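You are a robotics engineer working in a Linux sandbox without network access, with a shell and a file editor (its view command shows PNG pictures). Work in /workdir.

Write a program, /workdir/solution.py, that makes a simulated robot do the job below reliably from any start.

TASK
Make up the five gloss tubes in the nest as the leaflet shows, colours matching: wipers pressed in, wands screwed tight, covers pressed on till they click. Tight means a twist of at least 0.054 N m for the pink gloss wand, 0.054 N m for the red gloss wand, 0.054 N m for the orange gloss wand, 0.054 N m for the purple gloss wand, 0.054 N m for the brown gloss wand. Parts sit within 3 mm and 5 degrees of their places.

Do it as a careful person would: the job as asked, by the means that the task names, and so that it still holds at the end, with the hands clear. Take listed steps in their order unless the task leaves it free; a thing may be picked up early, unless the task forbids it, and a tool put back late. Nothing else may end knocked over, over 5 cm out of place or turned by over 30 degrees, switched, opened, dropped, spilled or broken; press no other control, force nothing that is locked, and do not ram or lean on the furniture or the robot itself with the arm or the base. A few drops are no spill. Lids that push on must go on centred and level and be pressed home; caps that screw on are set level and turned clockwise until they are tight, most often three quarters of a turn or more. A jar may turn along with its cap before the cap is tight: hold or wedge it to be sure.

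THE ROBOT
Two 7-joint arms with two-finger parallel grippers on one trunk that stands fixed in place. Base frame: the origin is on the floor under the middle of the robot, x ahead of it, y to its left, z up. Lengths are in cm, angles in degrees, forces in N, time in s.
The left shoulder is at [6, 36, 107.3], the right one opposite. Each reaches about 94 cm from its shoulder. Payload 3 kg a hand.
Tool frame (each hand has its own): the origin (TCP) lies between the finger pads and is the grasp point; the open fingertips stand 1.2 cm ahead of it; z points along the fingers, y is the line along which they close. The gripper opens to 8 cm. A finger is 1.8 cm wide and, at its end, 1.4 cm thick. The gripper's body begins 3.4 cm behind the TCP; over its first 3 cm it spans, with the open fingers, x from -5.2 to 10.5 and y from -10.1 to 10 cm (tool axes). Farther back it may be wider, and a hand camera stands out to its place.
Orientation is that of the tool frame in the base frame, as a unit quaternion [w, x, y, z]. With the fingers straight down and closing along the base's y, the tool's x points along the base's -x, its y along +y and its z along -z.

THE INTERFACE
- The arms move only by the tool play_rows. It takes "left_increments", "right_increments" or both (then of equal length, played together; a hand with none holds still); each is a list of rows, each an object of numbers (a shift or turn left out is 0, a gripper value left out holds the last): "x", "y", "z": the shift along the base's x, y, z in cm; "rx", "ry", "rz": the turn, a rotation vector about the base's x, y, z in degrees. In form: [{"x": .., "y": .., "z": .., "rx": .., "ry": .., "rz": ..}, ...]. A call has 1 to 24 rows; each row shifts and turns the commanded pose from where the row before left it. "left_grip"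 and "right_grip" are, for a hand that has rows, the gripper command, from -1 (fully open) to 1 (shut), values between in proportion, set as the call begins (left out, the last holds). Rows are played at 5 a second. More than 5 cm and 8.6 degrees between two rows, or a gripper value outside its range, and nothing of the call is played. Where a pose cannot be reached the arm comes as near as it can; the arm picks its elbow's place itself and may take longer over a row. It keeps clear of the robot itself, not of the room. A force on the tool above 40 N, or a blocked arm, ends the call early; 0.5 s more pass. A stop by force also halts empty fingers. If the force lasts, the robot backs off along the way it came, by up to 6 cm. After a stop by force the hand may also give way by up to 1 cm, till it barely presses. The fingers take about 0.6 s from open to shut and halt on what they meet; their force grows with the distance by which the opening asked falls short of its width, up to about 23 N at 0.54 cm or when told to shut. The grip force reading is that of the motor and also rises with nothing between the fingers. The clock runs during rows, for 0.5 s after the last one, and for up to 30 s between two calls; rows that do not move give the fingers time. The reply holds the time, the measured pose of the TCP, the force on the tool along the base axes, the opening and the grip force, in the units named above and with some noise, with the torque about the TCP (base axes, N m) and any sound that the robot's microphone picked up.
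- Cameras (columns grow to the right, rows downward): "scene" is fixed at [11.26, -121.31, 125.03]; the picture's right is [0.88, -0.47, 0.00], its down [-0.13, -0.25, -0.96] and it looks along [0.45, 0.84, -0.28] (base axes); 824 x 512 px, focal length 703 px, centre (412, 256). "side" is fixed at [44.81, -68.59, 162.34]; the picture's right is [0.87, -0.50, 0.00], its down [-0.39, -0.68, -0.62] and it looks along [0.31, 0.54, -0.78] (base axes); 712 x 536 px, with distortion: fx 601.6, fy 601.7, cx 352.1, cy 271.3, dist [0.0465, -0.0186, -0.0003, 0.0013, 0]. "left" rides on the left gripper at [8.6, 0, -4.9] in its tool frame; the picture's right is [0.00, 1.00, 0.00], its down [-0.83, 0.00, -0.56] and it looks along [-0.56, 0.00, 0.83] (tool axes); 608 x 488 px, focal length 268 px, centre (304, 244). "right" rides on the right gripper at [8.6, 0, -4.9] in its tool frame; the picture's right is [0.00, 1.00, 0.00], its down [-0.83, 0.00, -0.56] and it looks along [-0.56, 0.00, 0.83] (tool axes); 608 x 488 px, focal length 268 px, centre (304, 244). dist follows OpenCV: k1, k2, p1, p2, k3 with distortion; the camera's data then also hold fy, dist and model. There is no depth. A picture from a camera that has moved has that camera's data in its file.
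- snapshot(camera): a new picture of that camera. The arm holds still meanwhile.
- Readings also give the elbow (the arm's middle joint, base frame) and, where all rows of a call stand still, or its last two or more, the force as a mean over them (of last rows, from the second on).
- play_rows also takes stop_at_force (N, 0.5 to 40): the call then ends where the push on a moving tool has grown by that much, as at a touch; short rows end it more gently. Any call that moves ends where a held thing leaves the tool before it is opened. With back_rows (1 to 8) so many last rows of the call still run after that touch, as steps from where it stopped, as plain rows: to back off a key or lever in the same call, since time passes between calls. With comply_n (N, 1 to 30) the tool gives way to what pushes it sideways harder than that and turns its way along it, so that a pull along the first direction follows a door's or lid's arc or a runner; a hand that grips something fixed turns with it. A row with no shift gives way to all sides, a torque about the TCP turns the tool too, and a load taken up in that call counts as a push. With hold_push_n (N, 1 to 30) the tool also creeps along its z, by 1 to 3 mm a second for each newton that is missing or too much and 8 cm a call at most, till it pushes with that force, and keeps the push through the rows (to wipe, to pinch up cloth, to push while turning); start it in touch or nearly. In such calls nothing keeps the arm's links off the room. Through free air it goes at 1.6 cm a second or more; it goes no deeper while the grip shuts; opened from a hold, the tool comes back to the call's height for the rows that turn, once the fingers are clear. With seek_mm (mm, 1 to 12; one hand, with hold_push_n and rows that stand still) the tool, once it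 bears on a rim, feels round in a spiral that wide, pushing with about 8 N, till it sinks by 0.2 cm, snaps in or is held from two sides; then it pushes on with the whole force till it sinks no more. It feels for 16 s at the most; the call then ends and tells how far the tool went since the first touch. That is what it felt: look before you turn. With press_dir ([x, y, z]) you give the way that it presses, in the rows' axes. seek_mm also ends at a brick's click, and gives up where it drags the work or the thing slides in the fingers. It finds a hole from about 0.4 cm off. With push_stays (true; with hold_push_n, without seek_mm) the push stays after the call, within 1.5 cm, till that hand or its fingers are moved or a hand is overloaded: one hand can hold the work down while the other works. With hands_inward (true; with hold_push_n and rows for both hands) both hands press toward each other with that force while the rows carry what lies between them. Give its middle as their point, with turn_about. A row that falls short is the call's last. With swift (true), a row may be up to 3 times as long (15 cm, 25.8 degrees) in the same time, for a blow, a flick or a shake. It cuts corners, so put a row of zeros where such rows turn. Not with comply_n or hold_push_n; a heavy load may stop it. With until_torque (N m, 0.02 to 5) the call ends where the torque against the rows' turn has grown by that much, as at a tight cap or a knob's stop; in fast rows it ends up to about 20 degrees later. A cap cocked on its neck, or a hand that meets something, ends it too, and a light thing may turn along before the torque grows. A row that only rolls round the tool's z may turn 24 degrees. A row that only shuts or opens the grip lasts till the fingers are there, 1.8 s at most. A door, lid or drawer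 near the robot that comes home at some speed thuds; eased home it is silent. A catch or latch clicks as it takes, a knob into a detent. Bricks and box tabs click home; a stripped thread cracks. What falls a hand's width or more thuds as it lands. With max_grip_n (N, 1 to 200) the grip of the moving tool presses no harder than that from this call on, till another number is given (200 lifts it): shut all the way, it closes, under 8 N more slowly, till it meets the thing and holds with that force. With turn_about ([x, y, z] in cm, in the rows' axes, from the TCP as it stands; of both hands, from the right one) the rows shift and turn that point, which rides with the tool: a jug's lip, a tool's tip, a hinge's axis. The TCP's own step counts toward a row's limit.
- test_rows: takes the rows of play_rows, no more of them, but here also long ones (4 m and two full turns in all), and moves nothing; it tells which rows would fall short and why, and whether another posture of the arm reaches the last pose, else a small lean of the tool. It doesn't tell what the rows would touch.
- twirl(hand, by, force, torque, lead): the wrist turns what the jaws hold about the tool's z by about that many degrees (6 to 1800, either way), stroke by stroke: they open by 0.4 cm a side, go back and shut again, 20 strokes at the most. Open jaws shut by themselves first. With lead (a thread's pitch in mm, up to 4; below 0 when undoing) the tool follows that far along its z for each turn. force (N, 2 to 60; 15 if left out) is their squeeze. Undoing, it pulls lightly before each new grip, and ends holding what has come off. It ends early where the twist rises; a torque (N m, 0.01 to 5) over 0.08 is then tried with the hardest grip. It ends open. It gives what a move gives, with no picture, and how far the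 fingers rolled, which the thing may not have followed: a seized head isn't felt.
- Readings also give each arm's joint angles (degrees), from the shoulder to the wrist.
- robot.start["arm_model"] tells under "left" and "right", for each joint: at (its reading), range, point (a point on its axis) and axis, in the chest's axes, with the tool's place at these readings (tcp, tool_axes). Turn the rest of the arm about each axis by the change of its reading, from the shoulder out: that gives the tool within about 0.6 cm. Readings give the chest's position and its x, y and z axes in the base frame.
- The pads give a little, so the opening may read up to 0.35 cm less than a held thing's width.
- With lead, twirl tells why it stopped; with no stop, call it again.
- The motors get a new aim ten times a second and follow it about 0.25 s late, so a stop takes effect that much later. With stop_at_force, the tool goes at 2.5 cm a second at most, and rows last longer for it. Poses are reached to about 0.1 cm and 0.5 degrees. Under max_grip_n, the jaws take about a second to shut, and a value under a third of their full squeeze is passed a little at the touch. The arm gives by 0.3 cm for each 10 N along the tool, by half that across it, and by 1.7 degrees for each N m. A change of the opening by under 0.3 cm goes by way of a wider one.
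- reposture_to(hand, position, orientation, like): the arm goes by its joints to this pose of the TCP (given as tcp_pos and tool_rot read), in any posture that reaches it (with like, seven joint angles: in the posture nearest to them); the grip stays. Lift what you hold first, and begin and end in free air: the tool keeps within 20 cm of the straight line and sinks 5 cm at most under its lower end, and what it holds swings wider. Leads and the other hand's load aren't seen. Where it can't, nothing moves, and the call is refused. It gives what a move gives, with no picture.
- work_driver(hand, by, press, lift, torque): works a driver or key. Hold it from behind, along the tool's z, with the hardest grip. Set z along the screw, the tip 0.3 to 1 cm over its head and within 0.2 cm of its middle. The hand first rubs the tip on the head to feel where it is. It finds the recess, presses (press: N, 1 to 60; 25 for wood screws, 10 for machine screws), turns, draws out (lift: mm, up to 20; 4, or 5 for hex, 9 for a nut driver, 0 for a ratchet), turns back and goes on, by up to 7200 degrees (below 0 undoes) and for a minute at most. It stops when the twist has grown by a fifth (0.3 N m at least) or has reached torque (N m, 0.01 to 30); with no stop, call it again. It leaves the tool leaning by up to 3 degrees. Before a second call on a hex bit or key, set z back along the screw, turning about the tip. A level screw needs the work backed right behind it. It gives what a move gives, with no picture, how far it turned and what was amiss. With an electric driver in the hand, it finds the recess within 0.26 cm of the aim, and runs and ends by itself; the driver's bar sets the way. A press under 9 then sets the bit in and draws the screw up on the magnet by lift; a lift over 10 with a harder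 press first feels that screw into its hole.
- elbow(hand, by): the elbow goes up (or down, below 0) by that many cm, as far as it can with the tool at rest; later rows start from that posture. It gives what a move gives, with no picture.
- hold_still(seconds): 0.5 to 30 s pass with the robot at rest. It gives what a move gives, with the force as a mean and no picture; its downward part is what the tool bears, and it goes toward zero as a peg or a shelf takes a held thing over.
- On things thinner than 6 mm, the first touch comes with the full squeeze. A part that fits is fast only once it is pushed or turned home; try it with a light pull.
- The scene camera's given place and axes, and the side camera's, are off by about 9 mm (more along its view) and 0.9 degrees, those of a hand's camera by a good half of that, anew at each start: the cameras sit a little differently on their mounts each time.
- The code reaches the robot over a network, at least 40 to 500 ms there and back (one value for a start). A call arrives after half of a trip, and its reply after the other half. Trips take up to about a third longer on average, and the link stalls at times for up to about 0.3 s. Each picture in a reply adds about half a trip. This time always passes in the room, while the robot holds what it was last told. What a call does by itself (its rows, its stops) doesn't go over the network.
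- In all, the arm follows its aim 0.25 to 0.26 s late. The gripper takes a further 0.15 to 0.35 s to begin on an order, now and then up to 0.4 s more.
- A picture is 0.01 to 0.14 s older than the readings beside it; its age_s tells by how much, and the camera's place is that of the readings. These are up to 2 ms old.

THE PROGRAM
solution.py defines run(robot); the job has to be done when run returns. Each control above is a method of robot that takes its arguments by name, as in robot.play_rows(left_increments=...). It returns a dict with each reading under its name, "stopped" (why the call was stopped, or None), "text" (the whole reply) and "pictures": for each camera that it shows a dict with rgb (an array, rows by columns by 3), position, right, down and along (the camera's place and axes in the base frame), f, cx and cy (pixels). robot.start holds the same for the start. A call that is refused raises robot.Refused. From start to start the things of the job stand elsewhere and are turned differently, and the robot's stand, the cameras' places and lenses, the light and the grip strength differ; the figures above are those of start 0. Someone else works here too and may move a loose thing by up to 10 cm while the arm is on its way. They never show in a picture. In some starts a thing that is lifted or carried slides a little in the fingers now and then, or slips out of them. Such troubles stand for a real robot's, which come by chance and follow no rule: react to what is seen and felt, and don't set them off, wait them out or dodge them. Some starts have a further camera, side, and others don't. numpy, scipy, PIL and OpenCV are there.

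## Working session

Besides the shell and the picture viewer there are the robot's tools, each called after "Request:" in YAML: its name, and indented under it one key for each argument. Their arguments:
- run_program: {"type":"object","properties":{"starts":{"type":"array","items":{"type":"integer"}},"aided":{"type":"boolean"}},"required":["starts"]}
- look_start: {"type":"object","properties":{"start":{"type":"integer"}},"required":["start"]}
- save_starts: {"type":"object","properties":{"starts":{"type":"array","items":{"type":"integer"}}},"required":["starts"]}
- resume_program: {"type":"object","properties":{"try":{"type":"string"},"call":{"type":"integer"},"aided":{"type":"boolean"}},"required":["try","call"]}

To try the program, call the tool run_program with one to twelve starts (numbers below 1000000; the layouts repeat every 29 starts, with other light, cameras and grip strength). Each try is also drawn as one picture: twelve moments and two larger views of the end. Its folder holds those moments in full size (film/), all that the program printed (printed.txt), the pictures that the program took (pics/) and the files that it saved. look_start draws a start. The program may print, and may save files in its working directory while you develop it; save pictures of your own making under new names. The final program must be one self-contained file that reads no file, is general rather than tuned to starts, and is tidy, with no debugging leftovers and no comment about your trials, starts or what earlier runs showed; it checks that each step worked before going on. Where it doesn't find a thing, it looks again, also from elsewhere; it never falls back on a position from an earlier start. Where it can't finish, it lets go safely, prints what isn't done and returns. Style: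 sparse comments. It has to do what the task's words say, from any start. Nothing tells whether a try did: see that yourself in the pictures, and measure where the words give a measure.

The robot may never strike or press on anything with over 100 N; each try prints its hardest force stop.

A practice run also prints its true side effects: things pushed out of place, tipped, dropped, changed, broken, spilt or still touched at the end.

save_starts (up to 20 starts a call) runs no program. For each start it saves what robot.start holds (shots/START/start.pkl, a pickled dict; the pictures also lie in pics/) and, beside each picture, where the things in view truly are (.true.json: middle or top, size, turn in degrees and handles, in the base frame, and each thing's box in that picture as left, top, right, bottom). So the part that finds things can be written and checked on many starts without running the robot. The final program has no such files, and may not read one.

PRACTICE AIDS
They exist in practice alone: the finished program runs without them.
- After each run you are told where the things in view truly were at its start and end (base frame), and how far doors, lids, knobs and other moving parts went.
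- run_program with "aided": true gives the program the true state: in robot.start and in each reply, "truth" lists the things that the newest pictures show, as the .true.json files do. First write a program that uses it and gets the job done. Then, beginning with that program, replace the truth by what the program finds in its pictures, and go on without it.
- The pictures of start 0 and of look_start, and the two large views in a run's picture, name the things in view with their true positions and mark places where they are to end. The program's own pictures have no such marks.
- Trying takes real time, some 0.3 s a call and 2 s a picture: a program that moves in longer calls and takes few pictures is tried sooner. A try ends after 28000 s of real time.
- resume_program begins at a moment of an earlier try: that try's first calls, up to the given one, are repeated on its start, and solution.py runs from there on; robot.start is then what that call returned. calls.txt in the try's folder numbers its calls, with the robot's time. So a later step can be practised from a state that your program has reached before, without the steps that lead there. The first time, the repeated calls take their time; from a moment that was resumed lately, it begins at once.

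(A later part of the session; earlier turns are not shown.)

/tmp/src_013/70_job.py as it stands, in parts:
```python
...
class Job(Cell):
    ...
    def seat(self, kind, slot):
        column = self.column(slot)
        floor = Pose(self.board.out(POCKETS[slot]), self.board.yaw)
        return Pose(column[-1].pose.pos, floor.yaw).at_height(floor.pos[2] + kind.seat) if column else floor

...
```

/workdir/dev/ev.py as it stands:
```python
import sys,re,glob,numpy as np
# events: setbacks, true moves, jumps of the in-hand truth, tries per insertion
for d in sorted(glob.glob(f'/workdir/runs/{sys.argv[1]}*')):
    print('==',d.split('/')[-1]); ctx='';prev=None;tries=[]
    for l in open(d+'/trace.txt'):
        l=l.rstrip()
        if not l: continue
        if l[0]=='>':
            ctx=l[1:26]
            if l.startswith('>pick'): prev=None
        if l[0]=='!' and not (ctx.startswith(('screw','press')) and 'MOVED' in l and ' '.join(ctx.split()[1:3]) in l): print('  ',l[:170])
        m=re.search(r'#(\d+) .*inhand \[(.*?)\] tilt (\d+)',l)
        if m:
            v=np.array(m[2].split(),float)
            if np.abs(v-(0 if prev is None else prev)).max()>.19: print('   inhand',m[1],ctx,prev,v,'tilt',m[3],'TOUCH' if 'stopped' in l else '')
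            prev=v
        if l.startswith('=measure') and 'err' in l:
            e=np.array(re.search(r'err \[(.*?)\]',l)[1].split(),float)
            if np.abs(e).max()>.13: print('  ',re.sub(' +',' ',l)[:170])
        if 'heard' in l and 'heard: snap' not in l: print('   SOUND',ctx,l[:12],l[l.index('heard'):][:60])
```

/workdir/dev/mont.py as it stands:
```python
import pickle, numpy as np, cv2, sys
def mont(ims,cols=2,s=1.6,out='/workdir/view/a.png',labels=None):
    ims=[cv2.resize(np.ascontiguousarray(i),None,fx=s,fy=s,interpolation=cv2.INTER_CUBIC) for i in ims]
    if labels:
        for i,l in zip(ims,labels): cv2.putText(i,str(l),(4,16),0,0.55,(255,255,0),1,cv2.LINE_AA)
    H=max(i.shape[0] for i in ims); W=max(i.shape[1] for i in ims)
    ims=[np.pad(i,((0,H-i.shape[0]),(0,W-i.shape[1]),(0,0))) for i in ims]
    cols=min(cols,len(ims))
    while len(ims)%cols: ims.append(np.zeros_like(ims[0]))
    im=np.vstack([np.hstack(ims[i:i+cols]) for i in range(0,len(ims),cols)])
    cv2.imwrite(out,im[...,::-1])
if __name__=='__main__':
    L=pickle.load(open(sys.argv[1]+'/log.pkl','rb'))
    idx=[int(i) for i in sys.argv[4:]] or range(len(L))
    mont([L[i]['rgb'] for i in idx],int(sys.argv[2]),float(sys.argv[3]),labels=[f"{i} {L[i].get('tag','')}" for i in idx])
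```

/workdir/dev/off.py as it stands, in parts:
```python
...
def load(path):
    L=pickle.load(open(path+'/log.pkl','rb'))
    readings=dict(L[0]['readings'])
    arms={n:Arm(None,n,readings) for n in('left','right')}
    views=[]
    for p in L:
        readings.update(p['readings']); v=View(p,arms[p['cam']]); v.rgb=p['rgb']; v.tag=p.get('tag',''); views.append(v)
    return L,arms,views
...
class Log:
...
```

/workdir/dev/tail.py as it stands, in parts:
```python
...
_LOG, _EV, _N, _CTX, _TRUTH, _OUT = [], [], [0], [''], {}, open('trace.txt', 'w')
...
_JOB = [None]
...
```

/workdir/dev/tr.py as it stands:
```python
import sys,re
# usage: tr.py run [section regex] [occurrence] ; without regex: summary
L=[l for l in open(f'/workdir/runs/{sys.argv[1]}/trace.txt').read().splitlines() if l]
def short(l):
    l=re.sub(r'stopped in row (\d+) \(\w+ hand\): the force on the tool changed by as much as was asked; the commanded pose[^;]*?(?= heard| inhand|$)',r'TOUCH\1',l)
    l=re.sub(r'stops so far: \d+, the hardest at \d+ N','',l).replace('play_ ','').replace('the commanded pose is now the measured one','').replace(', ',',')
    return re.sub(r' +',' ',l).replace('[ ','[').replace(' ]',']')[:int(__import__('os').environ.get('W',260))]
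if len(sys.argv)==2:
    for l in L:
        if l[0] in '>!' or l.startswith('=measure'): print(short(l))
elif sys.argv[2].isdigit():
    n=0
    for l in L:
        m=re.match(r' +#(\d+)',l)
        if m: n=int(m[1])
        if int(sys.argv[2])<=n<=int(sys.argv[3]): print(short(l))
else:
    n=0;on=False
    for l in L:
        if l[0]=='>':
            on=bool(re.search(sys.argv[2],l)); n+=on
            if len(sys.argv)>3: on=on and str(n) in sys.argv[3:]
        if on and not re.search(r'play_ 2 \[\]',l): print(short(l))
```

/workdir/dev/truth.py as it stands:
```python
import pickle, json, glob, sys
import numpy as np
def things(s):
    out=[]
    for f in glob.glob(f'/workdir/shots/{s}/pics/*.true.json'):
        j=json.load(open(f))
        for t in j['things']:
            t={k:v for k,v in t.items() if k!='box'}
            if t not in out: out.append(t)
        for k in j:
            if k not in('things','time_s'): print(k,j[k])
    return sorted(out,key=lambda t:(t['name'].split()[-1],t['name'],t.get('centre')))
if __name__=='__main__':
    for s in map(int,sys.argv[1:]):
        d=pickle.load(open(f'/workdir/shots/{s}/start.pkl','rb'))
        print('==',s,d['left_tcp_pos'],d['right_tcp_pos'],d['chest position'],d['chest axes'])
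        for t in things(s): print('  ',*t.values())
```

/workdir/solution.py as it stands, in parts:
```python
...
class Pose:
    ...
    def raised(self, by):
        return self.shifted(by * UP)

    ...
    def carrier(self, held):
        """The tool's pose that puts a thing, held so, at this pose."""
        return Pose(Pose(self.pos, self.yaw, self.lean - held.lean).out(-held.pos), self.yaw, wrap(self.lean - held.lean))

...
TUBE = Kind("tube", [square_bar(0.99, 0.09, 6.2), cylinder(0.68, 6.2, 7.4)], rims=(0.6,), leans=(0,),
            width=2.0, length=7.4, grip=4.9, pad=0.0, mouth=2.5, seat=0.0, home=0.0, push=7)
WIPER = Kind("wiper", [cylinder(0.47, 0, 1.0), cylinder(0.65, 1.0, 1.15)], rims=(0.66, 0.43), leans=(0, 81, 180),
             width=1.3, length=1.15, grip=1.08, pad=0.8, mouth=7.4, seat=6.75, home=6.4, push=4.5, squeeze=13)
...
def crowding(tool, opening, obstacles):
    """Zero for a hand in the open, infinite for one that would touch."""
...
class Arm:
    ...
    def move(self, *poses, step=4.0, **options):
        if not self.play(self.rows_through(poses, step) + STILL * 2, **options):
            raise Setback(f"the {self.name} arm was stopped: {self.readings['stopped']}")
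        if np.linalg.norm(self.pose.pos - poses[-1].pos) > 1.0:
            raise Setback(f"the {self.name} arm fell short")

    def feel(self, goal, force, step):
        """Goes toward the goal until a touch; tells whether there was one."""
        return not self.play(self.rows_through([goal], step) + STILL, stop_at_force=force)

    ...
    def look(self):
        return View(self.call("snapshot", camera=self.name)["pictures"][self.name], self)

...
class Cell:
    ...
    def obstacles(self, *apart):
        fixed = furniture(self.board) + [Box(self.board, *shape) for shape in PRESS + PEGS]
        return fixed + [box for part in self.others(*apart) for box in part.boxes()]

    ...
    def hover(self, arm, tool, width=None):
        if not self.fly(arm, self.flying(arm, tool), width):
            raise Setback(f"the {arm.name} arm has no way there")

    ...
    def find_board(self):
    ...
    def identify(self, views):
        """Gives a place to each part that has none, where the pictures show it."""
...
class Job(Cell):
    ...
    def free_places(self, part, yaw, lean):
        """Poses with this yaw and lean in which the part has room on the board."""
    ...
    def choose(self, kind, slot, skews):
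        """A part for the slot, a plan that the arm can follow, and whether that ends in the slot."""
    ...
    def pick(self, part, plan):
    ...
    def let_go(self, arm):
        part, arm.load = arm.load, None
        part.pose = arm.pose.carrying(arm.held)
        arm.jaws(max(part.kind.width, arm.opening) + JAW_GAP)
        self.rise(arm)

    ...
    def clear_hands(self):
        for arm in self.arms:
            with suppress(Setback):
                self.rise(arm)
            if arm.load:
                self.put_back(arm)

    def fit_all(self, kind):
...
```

Request:
run_program:
  starts: [32,31,86,36,37,39]
  aided: true

```text
start 32: the program ran to its end; ended at 2252 s after 1406 calls; force stops 0; side effects: none; picture: runs/020_start32/film.png
truly, at the start (base frame, cm): pink gloss tube middle [74.3, 13.9, 79.6], turned -85.0 degrees; red gloss tube middle [54.8, 33.2, 78.7], turned 48.0 degrees; orange gloss tube middle [53.2, -14.0, 79.6], turned 69.0 degrees; purple gloss tube middle [46.1, 5.9, 79.6], turned 31.0 degrees; brown gloss tube middle [67.5, 31.4, 78.7], turned 67.0 degrees; wiper middle [50.5, 23.5, 77.7], turned 90.0 degrees; pink gloss wand middle [65.5, -27.5, 80.2], turned 90.0 degrees; pink cover middle [42.3, -21.5, 76.7], turned 32.0 degrees; wiper middle [55.5, 23.5, 77.7], turned 90.0 degrees; red gloss wand middle [50.5, -27.5, 80.2], turned 90.0 degrees; red cover middle [66.2, -31.9, 77.6], turned -80.0 degrees; wiper middle [60.5, 23.5, 77.7], turned 90.0 degrees; orange gloss wand middle [70.5, -27.5, 80.2], turned 90.0 degrees; orange cover middle [55.7, -40.4, 77.6], turned 94.0 degrees; wiper middle [65.5, 23.5, 77.7], turned 90.0 degrees; purple gloss wand middle [55.5, -27.5, 80.2],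 turned 90.0 degrees
truly, at the end (base frame, cm): pink gloss tube middle [62.5, 4.0, 80.4], turned 180.0 degrees; red gloss tube middle [62.5, -1.0, 80.4], turned 0.0 degrees; orange gloss tube middle [62.5, -6.0, 80.4], turned -2.0 degrees; purple gloss tube middle [62.5, -11.0, 80.4], turned 0.0 degrees; brown gloss tube middle [62.5, -16.0, 80.4], turned 0.0 degrees; wiper middle [62.5, -16.0, 83.7], turned 59.0 degrees; pink gloss wand middle [62.5, 4.0, 81.2], turned 105.0 degrees; pink cover middle [62.5, 4.0, 84.6], turned 137.0 degrees; wiper middle [62.5, -11.0, 83.7], turned 96.0 degrees; red gloss wand middle [50.5, -27.5, 80.2], turned 90.0 degrees; red cover middle [66.2, -31.9, 77.6], turned -80.0 degrees; wiper middle [61.0, 17.9, 76.5], turned 92.0 degrees; orange gloss wand middle [62.5, -6.0, 81.2], turned 118.0 degrees; orange cover middle [62.5, -6.0, 84.6], turned 121.0 degrees; wiper middle [62.5, -6.0, 83.7], turned 80.0 degrees; purple gloss wand middle [62.5, -11.0, 81.2], turned 134.0 degrees
red tube: dropped on purpose
orange wiper: dropped on purpose
red wiper: dropped on purpose
red wiper: no hand can get at it
red wiper: no hand can get at it
red wiper: no hand can get at it
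purple wand: dropped on purpose
brown cover: dropped on purpose
Not done: red wiper, red wand, red cover.
fast 41444 cpu 124

start 31: the program ran to its end; ended at 2346 s after 1185 calls; force stops 0; side effects: none; picture: runs/020_start31/film.png
truly, at the start (base frame, cm): pink gloss tube middle [61.2, 4.0, 79.6], turned -121.0 degrees; red gloss tube middle [81.3, 15.5, 79.6], turned 165.0 degrees; orange gloss tube middle [61.7, 35.6, 78.7], turned 30.0 degrees; purple gloss tube middle [84.2, 0.6, 79.6], turned 125.0 degrees; brown gloss tube middle [60.8, 12.3, 79.6], turned -117.0 degrees; wiper middle [60.5, 28.5, 77.7], turned 90.0 degrees; pink gloss wand middle [75.5, -22.5, 80.2], turned 90.0 degrees; pink cover middle [57.9, -16.1, 77.6], turned 59.0 degrees; wiper middle [65.5, 28.5, 77.7], turned 90.0 degrees; red gloss wand middle [60.5, -22.5, 80.2], turned 90.0 degrees; red cover middle [61.7, -10.2, 77.6], turned 123.0 degrees; wiper middle [70.5, 28.5, 77.7], turned 90.0 degrees; orange gloss wand middle [80.5, -22.5, 80.2], turned 90.0 degrees; orange cover middle [80.7, -9.1, 77.6], turned 145.0 degrees; wiper middle [75.5, 28.5, 77.7], turned 90.0 degrees; purple gloss wand middle [65.5, -22.5, 80.2], turned 90.0 degrees
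truly, at the end (base frame, cm): pink gloss tube middle [72.5, 9.0, 80.4], turned 180.0 degrees; red gloss tube middle [72.5, 4.0, 80.4], turned 179.0 degrees; orange gloss tube middle [72.5, -1.0, 80.4], turned 0.0 degrees; purple gloss tube middle [72.5, -5.9, 80.4], turned 90.0 degrees; brown gloss tube middle [72.5, -11.0, 80.4], turned -90.0 degrees; wiper middle [72.5, -5.9, 83.7], turned 125.0 degrees; pink gloss wand middle [72.5, 9.0, 81.2], turned 75.0 degrees; pink cover middle [72.5, 9.0, 84.6], turned 89.0 degrees; wiper middle [72.5, -1.0, 83.7], turned 105.0 degrees; red gloss wand middle [72.5, 4.0, 81.2], turned 93.0 degrees; red cover middle [72.5, 4.0, 84.6], turned -178.0 degrees; wiper middle [72.5, 4.0, 83.7], turned 120.0 degrees; orange gloss wand middle [74.4, -3.3, 80.0], turned 177.0 degrees; orange cover middle [80.7, -9.1, 77.6], turned 145.0 degrees; wiper middle [72.5, 9.0, 83.7], turned 117.0 degrees; purple gloss wand middle [72.5, -5.9, 81.2], turned 120.0 degrees
purple wiper: dropped on purpose
red wiper: dropped on purpose
orange wand: dropped on purpose
orange wand: no hand can get at it
orange wand: no hand can get at it
orange wand: no hand can get at it
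Not done: orange wand, orange cover.
fast 44244 cpu 109

start 86: the program ran to its end; ended at 2577 s after 1527 calls; force stops 0; side effects: none; picture: runs/020_start86/film.png
truly, at the start (base frame, cm): pink gloss tube middle [52.1, 20.1, 79.6], turned -177.0 degrees; red gloss tube middle [65.3, 7.2, 79.6], turned -151.0 degrees; orange gloss tube middle [56.7, 27.0, 79.6], turned 152.0 degrees; purple gloss tube middle [48.6, 28.6, 79.6], turned 160.0 degrees; brown gloss tube middle [35.7, -7.6, 79.6], turned 12.0 degrees; wiper middle [40.5, 23.5, 77.7], turned 90.0 degrees; pink gloss wand middle [55.5, -27.5, 80.2], turned 90.0 degrees; pink cover middle [32.8, -30.8, 76.1], turned -90.0 degrees; wiper middle [45.5, 23.5, 77.7], turned 90.0 degrees; red gloss wand middle [40.5, -27.5, 80.2], turned 90.0 degrees; red cover middle [46.2, -5.7, 77.6], turned -46.0 degrees; wiper middle [50.5, 23.5, 77.7], turned 90.0 degrees; orange gloss wand middle [60.5, -27.5, 80.2], turned 90.0 degrees; orange cover middle [34.5, -43.7, 76.7], turned 177.0 degrees; wiper middle [55.5, 23.5, 77.7], turned 90.0 degrees; purple gloss wand middle [45.5, -27.5, 80.2], turned 90.0 degrees
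truly, at the end (base frame, cm): pink gloss tube middle [52.5, 4.0, 80.4], turned 179.0 degrees; red gloss tube middle [52.5, -1.0, 80.4], turned -90.0 degrees; orange gloss tube middle [52.5, -5.9, 80.4], turned 0.0 degrees; purple gloss tube middle [52.5, -11.0, 80.4], turned 89.0 degrees; brown gloss tube middle [52.5, -16.0, 80.4], turned 0.0 degrees; wiper middle [52.5, -11.0, 83.7], turned 74.0 degrees; pink gloss wand middle [52.5, 4.0, 81.2], turned -2.0 degrees; pink cover middle [52.5, 4.0, 84.6], turned -59.0 degrees; wiper middle [52.5, -16.0, 83.7], turned 73.0 degrees; red gloss wand middle [52.5, -1.0, 81.2], turned 104.0 degrees; red cover middle [52.5, -1.0, 84.6], turned 29.0 degrees; wiper middle [50.4, 15.2, 76.9], turned 159.0 degrees; orange gloss wand middle [60.5, -27.5, 80.2], turned 90.0 degrees; orange cover middle [34.5, -43.7, 76.7], turned 177.0 degrees; wiper middle [52.5, -1.0, 83.7], turned 90.0 degrees; purple gloss wand middle [52.5, -11.0, 81.2], turned 134.0 degrees
orange tube: dropped on purpose
brown wiper: dropped on purpose
orange wiper: dropped on purpose
orange wiper: no hand can get at it
orange wiper: no hand can get at it
orange wiper: no hand can get at it
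pink wand: dropped on purpose
brown cover: the fingers did not close on it
Not done: orange wiper, orange wand, orange cover.
fast 44144 cpu 200

start 36: the program ran to its end; ended at 3125 s after 1952 calls; force stops 0; side effects: none; picture: runs/020_start36/film.png
truly, at the start (base frame, cm): pink gloss tube middle [35.6, -14.1, 79.6], turned 47.0 degrees; red gloss tube middle [48.0, 9.5, 79.6], turned 62.0 degrees; orange gloss tube middle [35.4, 6.9, 79.6], turned -109.0 degrees; purple gloss tube middle [65.8, -14.7, 79.6], turned 54.0 degrees; brown gloss tube middle [42.8, 23.2, 78.7], turned 62.0 degrees; wiper middle [40.5, 13.5, 77.7], turned 90.0 degrees; pink gloss wand middle [55.5, -37.5, 80.2], turned 90.0 degrees; pink cover middle [66.1, -49.9, 77.6], turned -13.0 degrees; wiper middle [45.5, 13.5, 77.7], turned 90.0 degrees; red gloss wand middle [40.5, -37.5, 80.2], turned 90.0 degrees; red cover middle [48.0, -55.0, 76.7], turned 25.0 degrees; wiper middle [50.5, 13.5, 77.7], turned 90.0 degrees; orange gloss wand middle [60.5, -37.5, 80.2], turned 90.0 degrees; orange cover middle [41.0, -31.0, 77.6], turned 43.0 degrees; wiper middle [55.5, 13.5, 77.7], turned 90.0 degrees; purple gloss wand middle [45.5, -37.5, 80.2], turned 90.0 degrees
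truly, at the end (base frame, cm): pink gloss tube middle [52.5, -6.0, 80.4], turned 90.0 degrees; red gloss tube middle [52.5, -11.0, 80.4], turned 90.0 degrees; orange gloss tube middle [52.5, -16.0, 80.4], turned -92.0 degrees; purple gloss tube middle [52.5, -21.0, 80.4], turned -91.0 degrees; brown gloss tube middle [52.5, -26.0, 80.4], turned 180.0 degrees; wiper middle [52.5, -6.0, 83.7], turned 76.0 degrees; pink gloss wand middle [52.5, -6.0, 81.2], turned 120.0 degrees; pink cover middle [52.5, -6.0, 84.6], turned -14.0 degrees; wiper middle [52.5, -21.0, 83.7], turned 55.0 degrees; red gloss wand middle [52.5, -11.0, 81.2], turned 120.0 degrees; red cover middle [52.5, -11.0, 84.6], turned 56.0 degrees; wiper middle [52.5, -11.0, 83.7], turned 109.0 degrees; orange gloss wand middle [52.5, -16.0, 81.2], turned 118.0 degrees; orange cover middle [40.8, -38.3, 77.6], turned -45.0 degrees; wiper middle [52.5, -26.1, 84.4], turned 70.0 degrees; purple gloss wand middle [52.5, -21.0, 81.2], turned 105.0 degrees
brown tube: dropped on purpose
orange tube: it would not go in
brown wiper: it does not go home
purple wiper: dropped on purpose
red wiper: dropped on purpose
brown wiper: it does not go home
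brown wiper: it does not go home
brown wiper: it does not go home
orange cover: the fingers did not close on it
orange cover: it was not found
orange cover: it was not found
orange cover: it was not found
Not done: orange cover, brown wiper, brown wand, brown cover.
fast 44341 cpu 159

start 37: the program ran to its end; ended at 2246 s after 1443 calls; force stops 0; side effects: gloss wiper brown is still touched; picture: runs/020_start37/film.png
truly, at the start (base frame, cm): pink gloss tube middle [54.5, -1.3, 79.6], turned -60.0 degrees; red gloss tube middle [72.6, -23.5, 79.6], turned 96.0 degrees; orange gloss tube middle [53.0, 17.4, 79.6], turned 168.0 degrees; purple gloss tube middle [50.0, -8.3, 79.6], turned -95.0 degrees; brown gloss tube middle [64.0, 23.1, 78.7], turned -176.0 degrees; wiper middle [50.5, 13.5, 77.7], turned 90.0 degrees; pink gloss wand middle [65.5, -37.5, 80.2], turned 90.0 degrees; pink cover middle [46.9, -26.7, 77.6], turned -45.0 degrees; wiper middle [55.5, 13.5, 77.7], turned 90.0 degrees; red gloss wand middle [50.5, -37.5, 80.2], turned 90.0 degrees; red cover middle [55.1, -55.4, 76.7], turned 1.0 degrees; wiper middle [60.5, 13.5, 77.7], turned 90.0 degrees; orange gloss wand middle [70.5, -37.5, 80.2], turned 90.0 degrees; orange cover middle [41.6, -32.7, 76.7], turned -148.0 degrees; wiper middle [65.5, 13.5, 77.7], turned 90.0 degrees; purple gloss wand middle [55.5, -37.5, 80.2], turned 90.0 degrees
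truly, at the end (base frame, cm): pink gloss tube middle [62.5, -6.0, 80.4], turned -90.0 degrees; red gloss tube middle [62.5, -11.0, 80.4], turned 178.0 degrees; orange gloss tube middle [62.5, -16.0, 80.4], turned 180.0 degrees; purple gloss tube middle [62.5, -20.9, 80.4], turned -91.0 degrees; brown gloss tube middle [62.5, -25.9, 80.4], turned 89.0 degrees; wiper middle [62.5, -20.9, 83.7], turned 50.0 degrees; pink gloss wand middle [65.5, -37.5, 80.2], turned 90.0 degrees; pink cover middle [46.9, -26.7, 77.6], turned -45.0 degrees; wiper middle [62.5, -25.9, 83.7], turned 58.0 degrees; red gloss wand middle [62.5, -11.0, 81.2], turned 118.0 degrees; red cover middle [49.5, -16.0, 77.0], turned 135.0 degrees; wiper middle [62.5, -16.0, 83.7], turned 59.0 degrees; orange gloss wand middle [62.5, -16.0, 81.2], turned 105.0 degrees; orange cover middle [62.5, -16.0, 84.6], turned -104.0 degrees; wiper middle [62.5, -11.0, 83.7], turned 89.0 degrees; purple gloss wand middle [62.5, -20.9, 81.2], turned 104.0 degrees
purple wiper: dropped on purpose
pink wiper: dropped on purpose
pink wiper: it does not go home
pink wiper: no hand can get at it
pink wiper: no hand can get at it
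red cover: dropped on purpose
red cover: the fingers met something
red cover: the fingers met something
red cover: the fingers met something
Not done: pink wiper, pink wand, pink cover, red cover.
fast 13444 cpu 152

start 39: the program ran to its end; ended at 2017 s after 1250 calls; force stops 0; side effects: none; picture: runs/020_start39/film.png
truly, at the start (base frame, cm): pink gloss tube middle [60.4, 40.6, 78.7], turned -8.0 degrees; red gloss tube middle [66.6, 44.4, 76.0], turned -89.0 degrees; orange gloss tube middle [43.0, 23.8, 78.7], turned 87.0 degrees; purple gloss tube middle [49.8, 9.9, 79.6], turned -121.0 degrees; brown gloss tube middle [43.4, 7.2, 78.7], turned -177.0 degrees; wiper middle [50.5, 33.5, 77.7], turned 90.0 degrees; pink gloss wand middle [65.5, -17.5, 80.2], turned 90.0 degrees; pink cover middle [71.6, -39.3, 76.7], turned 117.0 degrees; wiper middle [55.5, 33.5, 77.7], turned 90.0 degrees; red gloss wand middle [50.5, -17.5, 80.2], turned 90.0 degrees; red cover middle [75.2, 3.1, 77.6], turned -168.0 degrees; wiper middle [60.5, 33.5, 77.7], turned 90.0 degrees; orange gloss wand middle [70.5, -17.5, 80.2], turned 90.0 degrees; orange cover middle [72.6, -35.1, 76.7], turned -171.0 degrees; wiper middle [65.5, 33.5, 77.7], turned 90.0 degrees; purple gloss wand middle [55.5, -17.5, 80.2], turned 90.0 degrees
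truly, at the end (base frame, cm): pink gloss tube middle [62.5, 14.0, 80.4], turned -90.0 degrees; red gloss tube middle [62.6, 9.0, 80.4], turned 0.0 degrees; orange gloss tube middle [62.5, 4.0, 80.4], turned 89.0 degrees; purple gloss tube middle [62.6, -1.0, 80.4], turned -90.0 degrees; brown gloss tube middle [62.6, -6.0, 80.4], turned 90.0 degrees; wiper middle [53.9, 28.7, 76.4], turned -164.0 degrees; pink gloss wand middle [62.5, 14.0, 81.2], turned 134.0 degrees; pink cover middle [62.5, 14.0, 84.6], turned 162.0 degrees; wiper middle [62.0, 1.1, 79.7], turned 104.0 degrees; red gloss wand middle [62.6, 9.0, 81.2], turned 135.0 degrees; red cover middle [62.6, 9.0, 84.6], turned 149.0 degrees; wiper middle [62.5, 4.0, 83.7], turned 102.0 degrees; orange gloss wand middle [62.5, 4.0, 81.2], turned 119.0 degrees; orange cover middle [62.5, 4.0, 84.6], turned -156.0 degrees; wiper middle [62.6, 9.0, 83.7], turned 107.0 degrees; purple gloss wand middle [55.5, -17.5, 80.2], turned 90.0 degrees
red tube: no hand can get at it
brown wiper: dropped on purpose
purple wiper: dropped on purpose
brown wiper: the right arm was stopped: stopped in row 5 (right hand): the held thing left the tool; the commanded pose is now the measured one
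purple wiper: no hand can get at it
brown wiper: no hand can get at it
purple wiper: no hand can get at it
brown wiper: no hand can get at it
purple wiper: no hand can get at it
Not done: purple wiper, purple wand, purple cover, brown wiper, brown wand, brown cover.
fast 44411 cpu 152
```

```bash
cd /workdir && python dev/ev.py 020_start36 | cut -c1-150 | head -50; W=170 python dev/tr.py 020_start36 '(pick|insert|press) white wiper' 1 2 3 | grep -v pic | head -40
```

```text
== 020_start36
   !FORCED ('drop', 'tube', 4)
   !MOVED #73 brown tube [49.5, -7.3, 92.3] 0 -> [50.5, -17.3, 80.1] 90
   !insert brown tube 4: dropped on purpose
   !insert orange tube 2: it would not go in
   !FORCED ('slide', 'tube', 1)
   inhand 292 insert red tube 1 left sk [ 0.03 -0.04 -0.01] [ 0.06 -0.03 -0.9 ] tilt 0 
   !SLID red tube [ 0.04 -0.01 -0.94] -0.3
   inhand 297 insert red tube 1 left sk [ 0.05 -0.02 -0.95] [0.   0.04 0.07] tilt 0 
   !MOVED #362 brown tube [50.6, -17.3, 80.1] 90 -> [50.2, -17.5, 80.1] 90
   !fasten white wiper: it does not go home
   !FORCED ('drop', 'wiper', 3)
   SOUND insert white wiper 3 righ    #652 t102 heard: thud
   !insert white wiper 3: dropped on purpose
   !FORCED ('drop', 'wiper', 1)
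   !insert white wiper 1: dropped on purpose
   !fasten white wiper: it does not go home
   !fasten white wiper: it does not go home
   !fasten white wiper: it does not go home
   !FORCED ('slide', 'wand', 0)
   inhand 1299 insert pink wand 0 right  [ 0.08 -0.    0.07] [-0.45  0.   -0.43] tilt 11 
   !SLID pink wand [-1.44 -0.02 -0.31] 12.4
   inhand 1304 insert pink wand 0 right  [-0.51  0.01 -0.46] [ 0.03 -0.    0.05] tilt 1 
   !MOVED #1380 orange cover [41.0, -31.0, 77.6] 0 -> [40.8, -38.3, 77.6] 180
   !pick orange cover: the fingers did not close on it
   !FORCED ('slide', 'cover', 0)
   inhand 1546 insert pink cover 0 right [-0.01  0.02  0.14] [-0.09  0.01 -0.36] tilt 19 
   !SLID pink cover [-0.7   0.02 -0.3 ] 12.7
   inhand 1551 insert pink cover 0 right [-0.09 -0.   -0.36] [ 0.05 -0.03  0.08] tilt 6 
   !MOVED #1557 pink cover [52.6, -5.8, 84.8] 5 -> [52.5, -6.0, 84.7] 0
   !choose 2: it was not found
   !choose 2: it was not found
   !choose 2: it was not found
 #539 t859.4 r 14 [0.44999999999999996] [54.96 20.57 86.51] 89.9 0.1 F[0.3,-0.2,-0.4] T0.03 o2.2 
 #542 t861.6 r 6 [0.44999999999999996] [55.7 13.13 86.43] 90.0 -0.1 F[-0.5,0.7,0.1] T-0.01 o2.2 
=measure white wiper True agree 0.96 at [55.49 13.54 77.05] 0.0 0.0 moved [-0.05 0.01 0.01] 0.0 
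 #544 t863.2 r 3 [] [55.76 13.4 86.45] 90.0 -0.2 F[0.0,0.6,0.9] T-0.02 o2.2 
 #545 t866.8 r 15 [5] [55.84 13.67 79.56] 90.0 -0.1 F[0.6,0.8,0.2] T0.03 o2.2 
 #546 t868.5 r 5 [5] [55.66 13.77 79.07] 90.0 -0.2 F[0.9,0.7,0.3] T0.0 o2.2 
 #547 t871.6 r 6 [7,1.0] [55.58 13.81 79.07] 90.1 -0.1 F[-2.3,-0.1,0.3] T0.0 o1.24 
 #548 t873.4 r 6 [13] [55.57 13.81 79.06] 90.1 0.1 F[-2.7,0.1,-0.3] T-0.04 o1.23 
 #549 t875.1 r 5 [] [55.67 13.75 80.2] 90.1 0.1 F[-0.4,0.0,-0.6] T-0.02 o1.23 inhand [0.02 -0.03 0.13] tilt 1
 #550 t877.1 r 7 [] [55.64 13.6 87.1] 90.1 0.1 F[-0.2,0.5,0.5] T0.01 o1.23 inhand [-0.03 0.04 0.13] tilt 1
>insert white wiper 4 right skew 0 cost 0.2 from [55.54 13.53 78.92] 90 0 to [52.52 -25.97 85.27] 60 0
 #552 t880.8 r 14 [] [52.42 -25.73 87.1] 60.2 0.1 F[-0.8,-1.1,0.0] T-0.01 o1.23 inhand [-0.02 -0.03 0.13] tilt 2
 #553 t881.8 r 2 [4.5] [52.56 -25.67 86.85] 60.2 0.1 F[-0.5,0.2,-0.4] T0.0 o1.23 inhand [-0.01 0.02 0.08] tilt 2
 #554 t883.3 r 4 [4.5] [52.66 -25.58 86.35] 60.2 0.1 F[-0.6,-0.3,0.0] T0.03 o1.23 inhand [-0. 0.03 0.08] tilt 2
 #555 t885.6 r 10 [4.5] [52.86 -25.63 85.96] 60.2 0.1 F[-0.2,-0.4,0.9] T0.0 o1.23 TOUCH8 inhand [0.09 -0.03 0.17] tilt 11
 #556 t887.0 r 7 [6.3] [52.86 -25.65 85.92] 60.2 0.1 F[-0.2,1.4,1.8] T0.0 o1.23 TOUCH4 inhand [0.11 -0.02 0.21] tilt 15
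 #557 t888.5 r 4 [] [52.79 -25.59 86.74] 60.2 0.1 F[0.9,-0.4,-0.4] T-0.01 o1.23 inhand [0.13 0.02 0.19] tilt 15
 #558 t889.6 r 2 [4.5] [52.65 -25.72 86.78] 59.8 0.1 F[0.3,-0.3,0.3] T0.0 o1.23 inhand [0.18 0. 0.15] tilt 15
 #559 t891.0 r 4 [4.5] [52.69 -25.64 86.37] 59.8 0.1 F[-0.2,0.0,-0.1] T-0.01 o1.23 inhand [0.09 -0. 0.16] tilt 15
 #560 t893.7 r 10 [4.5] [52.78 -25.68 85.9] 59.8 0.1 F[1.4,-0.1,1.8] T-0.03 o1.23 TOUCH10 inhand [0.13 0.01 0.13] tilt 16
 #561 t895.2 r 7 [6.3] [52.82 -25.68 85.84] 59.7 0.1 F[0.3,-0.3,0.6] T0.01 o1.23 TOUCH4 inhand [0.16 -0.04 0.29] tilt 24
 #562 t896.7 r 4 [] [52.76 -25.68 86.67] 59.8 0.1 F[0.0,0.2,-0.5] T0.01 o1.23 inhand [0.14 -0.01 0.26] tilt 24
 #563 t897.7 r 2 [4.5] [52.62 -25.72 86.77] 59.8 0.1 F[0.3,0.0,0.5] T-0.03 o1.23 inhand [0.19 -0.02 0.26] tilt 24
 #564 t899.3 r 4 [4.5] [52.7 -25.77 86.34] 59.8 0.1 F[-0.6,-0.8,-0.4] T-0.01 o1.23 inhand [0.24 -0.02 0.29] tilt 24
 #565 t901.5 r 9 [4.5] [52.71 -25.82 85.8] 59.8 0.1 F[-0.1,0.8,0.5] T-0.01 o1.23 TOUCH8 inhand [0.2 -0.03 0.23] tilt 26
 #566 t902.9 r 6 [6.3] [52.79 -25.82 85.76] 59.8 0.1 F[-0.5,-0.2,1.7] T-0.02 o1.23 TOUCH4 inhand [0.29 0. 0.27] tilt 35
 #567 t904.4 r 4 [] [52.67 -25.78 86.79] 59.7 0.1 F[0.8,-0.1,-0.4] T0.01 o1.23 inhand [0.27 -0.04 0.34] tilt 35
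 #568 t905.4 r 2 [4.5] [52.65 -25.65 86.89] 60.3 0.1 F[1.0,0.4,-0.7] T-0.02 o1.23 inhand [0.25 -0.07 0.34] tilt 35
 #569 t906.9 r 4 [4.5] [52.63 -25.54 86.3] 60.3 0.1 F[-0.1,-1.0,0.0] T0.0 o1.23 inhand [0.25 -0.09 0.33] tilt 35
 #570 t909.5 r 9 [4.5] [52.67 -25.68 85.77] 60.3 0.1 F[-0.5,-0.4,1.7] T0.0 o1.23 TOUCH9 inhand [0.35 0.01 0.36] tilt 46
 #571 t911.1 r 6 [6.3] [52.72 -25.75 85.64] 60.3 0.1 F[-0.7,-0.4,0.5] T-0.01 o1.23 TOUCH5 inhand [0.44 0. 0.49] tilt 60
 #572 t912.5 r 5 [6.3] [52.73 -25.69 85.61] 60.3 0.1 F[-0.1,-0.9,2.3] T0.03 o1.23 TOUCH4 inhand [0.47 0.03 0.52] tilt 66
 #573 t914.7 r 6 [200,0.44999999999999996] [52.73 -25.69 85.61] 60.3 0.1 F[-0.4,0.0,0.2] T-0.03 o2.13 
 #574 t916.2 r 4 [] [52.66 -25.66 87.11] 60.3 0.1 F[-0.2,-0.9,-0.3] T0.02 o2.13 
>press white wiper 8 
 #576 t918.4 r 5 [1.0] [52.57 -25.9 86.98] 60.3 0.1 F[0.3,0.5,-0.1] T-0.02 o0.0 
 #577 t920.3 r 6 [200,1.0] [52.57 -25.89 86.98] 60.3 0.1 F[0.2,-0.8,0.0] T-0.01 o0.0 
 #578 t922.6 r 23 [8] [52.69 -25.95 86.49] 60.3 0.1 F[-0.4,-0.7,2.3] T0.0 o0.0 TOUCH8
 #579 t923.9 r 3 [] [52.61 -26.01 86.93] 60.3 0.1 F[0.8,0.3,0.8] T0.0 o0.0 
=press 1.03
```

```bash
cd /workdir && cat dev/stats.py; cat > dev/t_d.py <<'E'
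exec(open('/workdir/dev/off.py').read())
G=Log('020_start36'); last=''
for i,p in enumerate(G.L):
    if p['cam']=='right' and p['tag']!=last and p['n']<900: print(i,p['n'],p['tag'],p['readings']['right_joint angles'],p['readings']['right_elbow']); last=p['tag']
print(G.L[0]['readings']['arm_model']['right']['range'])
E
python dev/t_d.py; grep -n "#54[4-6] \|#55[2-5] " runs/020_start36/trace.txt | head -3; sed -n '544,546p' runs/020_start36/calls.txt | cut -c1-200
```

```text
import sys,re,glob,numpy as np,collections
np.set_printoptions(precision=2,suppress=True,linewidth=200)
T=collections.defaultdict(list);E=[]
for d in sorted(glob.glob(f'/workdir/runs/{sys.argv[1]}*')):
    for sec in re.split(r'\n(?=>)',open(d+'/trace.txt').read()):
        h=sec.split()
        if h[0]=='>insert': T[h[2]].append(1+len(re.findall(r'stopped in row.*\n.*play_ \d+ \[\] ',sec)))
        if h[0]=='>pick':
            m=re.search(r'=measure .* at \[(.*?)\] \S+ 0.0 moved',sec); g=re.search(r'play_ 6 \[\d+, 1.0\] \[(.*?)\] \S+ (\S+)',sec)
            if m and g and abs(float(g[2]))<2: E.append((np.array(g[1].split(),float)-np.array(m[1].split(),float))[:2])
for k in T: print(k,''.join(map(str,T[k])))
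E=np.array(E);print('pick miss',np.percentile(np.linalg.norm(E,axis=1),[25,50,75,90,97,100]))
1 2 find_board  [-0.2, -22.7, 4.7, 147.6, 2.2, 55.1, 2.9] [1.49, -35.28, 139.84]
10 34 survey  [1.6, -37.5, 9.3, 159.6, 6.3, 57.6, 5.6] [-6.77, -35.32, 137.47]
18 60 pick brown tube [49.6, 55.3, 13.5, 65.3, -12.4, 60.8, 1.7] [24.2, -11.48, 118.71]
28 108 survey  [-3.5, -44.6, 19.8, 162.6, 15.8, 61.3, 3.3] [-10.67, -32.36, 135.2]
36 135 pick purple tube [13.5, 24.2, 6.9, 108.1, -4.0, 47.8, 59.8] [25.58, -30.33, 132.8]
38 149 insert purple tube 3 [2.0, -8.6, 18.8, 150.0, 4.6, 38.3, -162.6] [9.02, -33.15, 139.7]
40 168 pick orange tube [44.9, 22.6, 11.7, 125.3, -5.1, 23.0, -10.1] [18.89, -20.88, 133.44]
42 181 insert orange tube 2 [22.8, 9.7, -1.9, 129.3, -6.6, 31.7, 26.0] [18.52, -31.0, 136.79]
44 211 put_down  [39.9, 13.4, 17.2, 125.8, -2.4, 31.6, -12.5] [16.0, -24.64, 136.17]
54 251 survey  [-0.6, -37.8, 4.4, 160.3, 3.5, 57.5, 0.8] [-6.89, -35.07, 137.2]
100 474 pick brown tube [-11.0, 19.0, 54.3, 138.8, -29.3, 33.1, -23.2] [22.06, -32.27, 135.82]
102 487 insert brown tube 4 [-36.6, 5.8, 56.2, 136.6, -7.5, 40.5, -64.9] [16.23, -35.12, 138.67]
104 507 pick orange tube [16.3, 31.7, 41.8, 117.7, -31.5, 41.7, 8.1] [25.42, -24.72, 130.95]
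106 520 insert orange tube 2 [-18.9, 14.0, 49.1, 128.6, -15.3, 43.2, -49.0] [20.27, -34.43, 136.43]
108 540 pick white wiper [26.8, 55.3, 33.2, 72.4, -31.1, 61.2, -26.4] [30.84, -18.53, 119.68]
118 613 survey  [-24.4, -55.8, 35.2, 164.1, 30.7, 68.9, -14.9] [-12.15, -22.59, 130.84]
126 639 pick white wiper [20.1, 52.7, 42.7, 82.9, -38.8, 59.7, -18.7] [31.16, -20.86, 121.73]
136 686 survey  [-41.3, -43.0, 45.3, 153.7, 32.9, 63.8, -20.4] [-3.1, -20.11, 134.11]
144 712 pick white wiper [28.4, 66.0, 35.4, 52.5, -34.3, 69.8, -32.3] [31.59, -16.51, 113.82]
156 788 survey  [-30.2, -51.5, 46.1, 157.5, 37.2, 68.4, -12.8] [-9.34, -20.04, 131.55]
164 814 pick white wiper [19.2, 44.8, 45.7, 99.7, -39.2, 52.4, -8.5] [29.24, -21.8, 125.61]
174 876 survey  [-35.1, -53.1, 39.0, 161.5, 32.8, 68.1, -22.6] [-8.36, -19.45, 131.37]
[[-164.0, 164.0], [-99.0, 99.0], [-164.0, 164.0], [6.0, 174.0], [-164.0, 164.0], [-33.0, 179.0], [-209.0, 119.0]]
487:   #544 t863.2 r play_ 3 [] [55.76 13.4  86.45] 90.0 -0.2 F[0.0, 0.6, 0.9] T-0.02 o2.2 
488:   #545 t866.8 r play_ 15 [5] [55.84 13.67 79.56] 90.0 -0.1 F[0.6, 0.8, 0.2] T0.03 o2.2 
489:   #546 t868.5 r play_ 5 [5] [55.66 13.77 79.07] 90.0 -0.2 F[0.9, 0.7, 0.3] T0.0 o2.2 
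544 863.2 s play_rows
545 866.8 s play_rows
546 868.5 s play_rows
```

```bash
cd /workdir && cat > dev/scat.py <<'E'
import sys,re,glob,numpy as np,collections
np.set_printoptions(precision=3,suppress=True,linewidth=200)
for d in sorted(glob.glob(f'/workdir/runs/{sys.argv[1]}*')):
    E={'l':[],'r':[]}; T=collections.defaultdict(str)
    for sec in re.split(r'\n(?=>)',open(d+'/trace.txt').read()):
        h=sec.split()
        if h[0]=='>insert': T[h[2]]+=str(min(9,1+len(re.findall(r'stopped in row.*\n.*play_ \d+ \[\] ',sec))))
        if h[0]=='>pick' and '=measure' in sec:
            P=re.findall(r' ([lr]) play_ \d+ \[5?\] \[(.*?)\]',sec.split('=measure')[1])
            if len(P)==5: X=np.array([p[1].split() for p in P],float)[:,:2]; E[P[0][0]].append(X.var(0,ddof=1))
    print(d[14:],*[(a,np.sqrt(np.mean(e,0))) for a,e in E.items()],*T.values())
E
python dev/scat.py 01[79] | sed 's/array//g;s/[()]//g'; python dev/scat.py 020| sed 's/array//g;s/[()]//g'; cat dev/lash_tail.py
```

```text
017_start58 'l', [0.062, 0.047] 'r', [0.048, 0.042] 11111 12111 11111 11111
017_start59 'l', [0.074, 0.053] 'r', [0.063, 0.062] 11111 12111 11111 11111
017_start63 'l', [0.089, 0.037] 'r', [0.076, 0.062] 12111 12111 11111 11111
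017_start67 'l', [0.044, 0.037] 'r', [0.052, 0.039] 11111 11111 11111 91111
017_start69 'l', [0.052, 0.057] 'r', [0.068, 0.066] 12131 12111 11111 11111
017_start72 'l', [0.069, 0.073] 'r', [0.071, 0.066] 11111 12111 12111 12112
017_start76 'l', [0.044, 0.042] 'r', [0.045, 0.042] 11111 11111 11111 11111
017_start78 'l', [0.046, 0.077] 'r', [0.058, 0.054] 11111 21111 11111 11111
017_start80 'l', [0.043, 0.038] 'r', [0.042, 0.038] 11111 11111 11111 11111
017_start81 'l', [0.037, 0.054] 'r', [0.033, 0.053] 11111 11111 11111 11111
017_start82 'l', [0.039, 0.035] 'r', [0.049, 0.047] 11111 11111 11111 1111111
017_start86 'l', [0.046, 0.044] 'r', [0.046, 0.04 ] 11111 11111 11111 111
019_start31 'l', [0.061, 0.063] 'r', [0.051, 0.06 ] 21111 1111117 1111 111
019_start32 'l', [ 4.371, 12.668] 'r', [0.067, 0.073] 111111 11111 1111 1111
019_start33 'l', [0.064, 0.055] 'r', [0.052, 0.066] 111111 1111111 111111 111111
019_start86 'l', [0.036, 0.034] 'r', [1.209, 8.297] 11111 111199 1111 111
020_start31 'l', [0.069, 0.071] 'r', [0.073, 0.06 ] 11111 1111113 11111 1511
020_start32 'l', [0.061, 0.065] 'r', [0.042, 0.061] 111111 111111 11111 11221
020_start36 'l', [0.573, 3.524] 'r', [0.093, 0.078] 1191111 4111114 1111 121
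020_start37 'l', [0.061, 0.062] 'r', [0.058, 0.063] 21211 1111111 1111 1111
020_start39 'l', [0.05 , 0.027] 'r', [0.041, 0.046] 13111 11111 111 111
020_start86 'l', [0.685, 3.69 ] 'r', [0.039, 0.032] 111112 11121 11111 1111

def run(robot):
    import pickle
    readings = dict(robot.start)
    arms = [Arm(robot, n, readings) for n in ("left", "right")]
    a=arms[1]
    arms[0].move(arms[0].rest)
    goal=Pose((67.5,-21,93),60,0)
    a.move(goal); cmd=np.zeros(6); out=[]
    def step(tag,d,n=1,**k):
        nonlocal cmd
        d=np.r_[d,np.zeros(6-len(d))]
        a.play([d]*n+STILL,**k); cmd=cmd+d*n
        out.append((tag,cmd.copy(),a.pose.pos,a.axes,list(readings['right_joint angles'])))
    for s in (1,-1):
        for i in range(25): step(f'y{s}',(0,.03*s,0))
    for s in (-1,1):
        for i in range(25): step(f'z{s}',(0,0,.05*s))
    for i in range(10):
        step('dn',(0,0,-.1),8,stop_at_force=3); step('up',(0,0,.4),2)
    for i in range(6):
        step('dn2',(0,0,-.1),2,stop_at_force=3); step('up2',(0,0,.2),1)
    pickle.dump((out,robot.start['arm_model']['right']),open('o.pkl','wb'))
```

```bash
cd /workdir && ls runs/*/o.pkl && cat > dev/t_e.py <<'E'
import pickle,glob,numpy as np,cv2
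out,m=pickle.load(open(glob.glob('/workdir/runs/*/o.pkl')[-1],'rb'))
C=np.array([o[1][:3] for o in out]);P=np.array([o[2] for o in out]);J=np.array([o[4] for o in out])
E=P-C;E-=E.mean(0)
im=np.full((1000,1400,3),255,np.uint8)
def plot(y,row,sc,name):
    y=y-np.mean(y); pts=np.c_[20+np.arange(len(y))*10,row-y*sc].astype(int)
    cv2.polylines(im,[pts],False,(0,0,0)); [cv2.circle(im,tuple(p.tolist()),2,(0,0,255),-1) for p in pts]; cv2.putText(im,f'{name} pp{np.ptp(y):.2f}',(1230,row-30),0,.5,(255,0,0))
for k in range(3): plot(E[:,k],50+k*80,250,'xyz'[k])
for k in range(7): plot(J[:,k],320+k*100,80/max(np.ptp(J[:,k]),1),f'j{k+1}')
cv2.imwrite('/workdir/view/a.png',im)
E
python dev/t_e.py
```

```text
runs/016_start49/o.pkl
```

View /workdir/view/a.png

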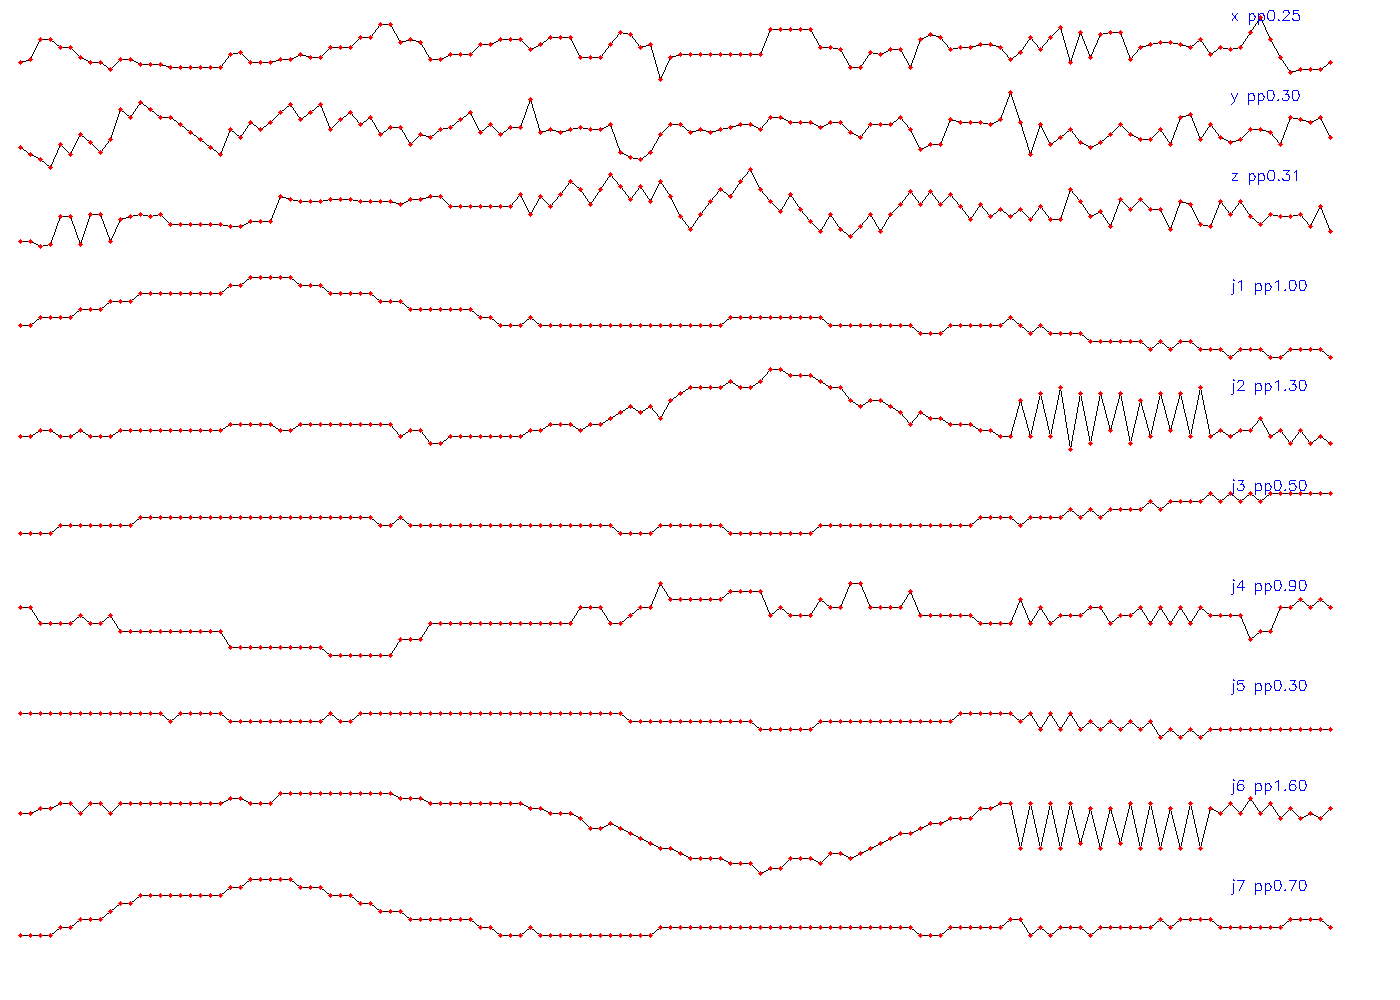

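```bash
cd /workdir && cat > dev/miss_tail.py <<'E'
def _run(robot):
    j = Job(robot); _JOB[0] = j
    j.identify(j.find_board()); j.fit_all(TUBE)
    rng = np.random.default_rng(int(abs(robot.start['left_tcp_pos'][0]) * 100))
    for slot in range(5):
        WIPER.squeeze = (13, 200)[slot % 2]
        try:
            part, plan, _ = j.choose(WIPER, slot, (0,)); j.pick(part, plan); a = plan.arm; seat = plan.target
            tool = seat.carrier(a.held); j.hover(a, tool); _CTX[0] = f'miss {WIPER.squeeze} high'; a.look()
            a.feel(tool.raised(1.35), 4, .4); _CTX[0] = f'miss {WIPER.squeeze} 0'; a.look()
            sign = rng.choice([-1, 1]); ang = rng.uniform(-1.2, 1.2)
            for k in range(2):
                t = Pose(seat.out((.3 * sign * np.cos(ang), .3 * np.sin(ang), 0)), seat.yaw).carrier(a.held)
                a.feel(t.raised(.95), 4, .2); a.feel(t.raised(.3), (2.5, 4.5)[k], (.05, .1)[k])
                a.move(tool.raised(1.35)); _CTX[0] = f'miss {WIPER.squeeze} {sign}'; a.look()
            j.hover(a, tool); _CTX[0] = f'miss {WIPER.squeeze} high'; a.look()
            stop = next(j.free_places(part, seat.yaw, 0)); t = stop.carrier(a.held); j.hover(a, t)
            if crowding(t, 2.2, j.obstacles()) < math.inf:
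                a.feel(t.raised(.8), 4, .4); _CTX[0] = f'miss {WIPER.squeeze} board'; a.look()
                a.feel(t.raised(-.5), 4, .08); a.move(t.raised(.8)); _CTX[0] = f'miss {WIPER.squeeze} pressed'; a.look()
                a.feel(t.raised(-.5), 2.5, .1)
            j.let_go(a)
        except Setback as e:
            print(e); j.clear_hands()
E
cat src/*.py dev/tail.py dev/miss_tail.py > solution.py
```

```text
(no output)
```

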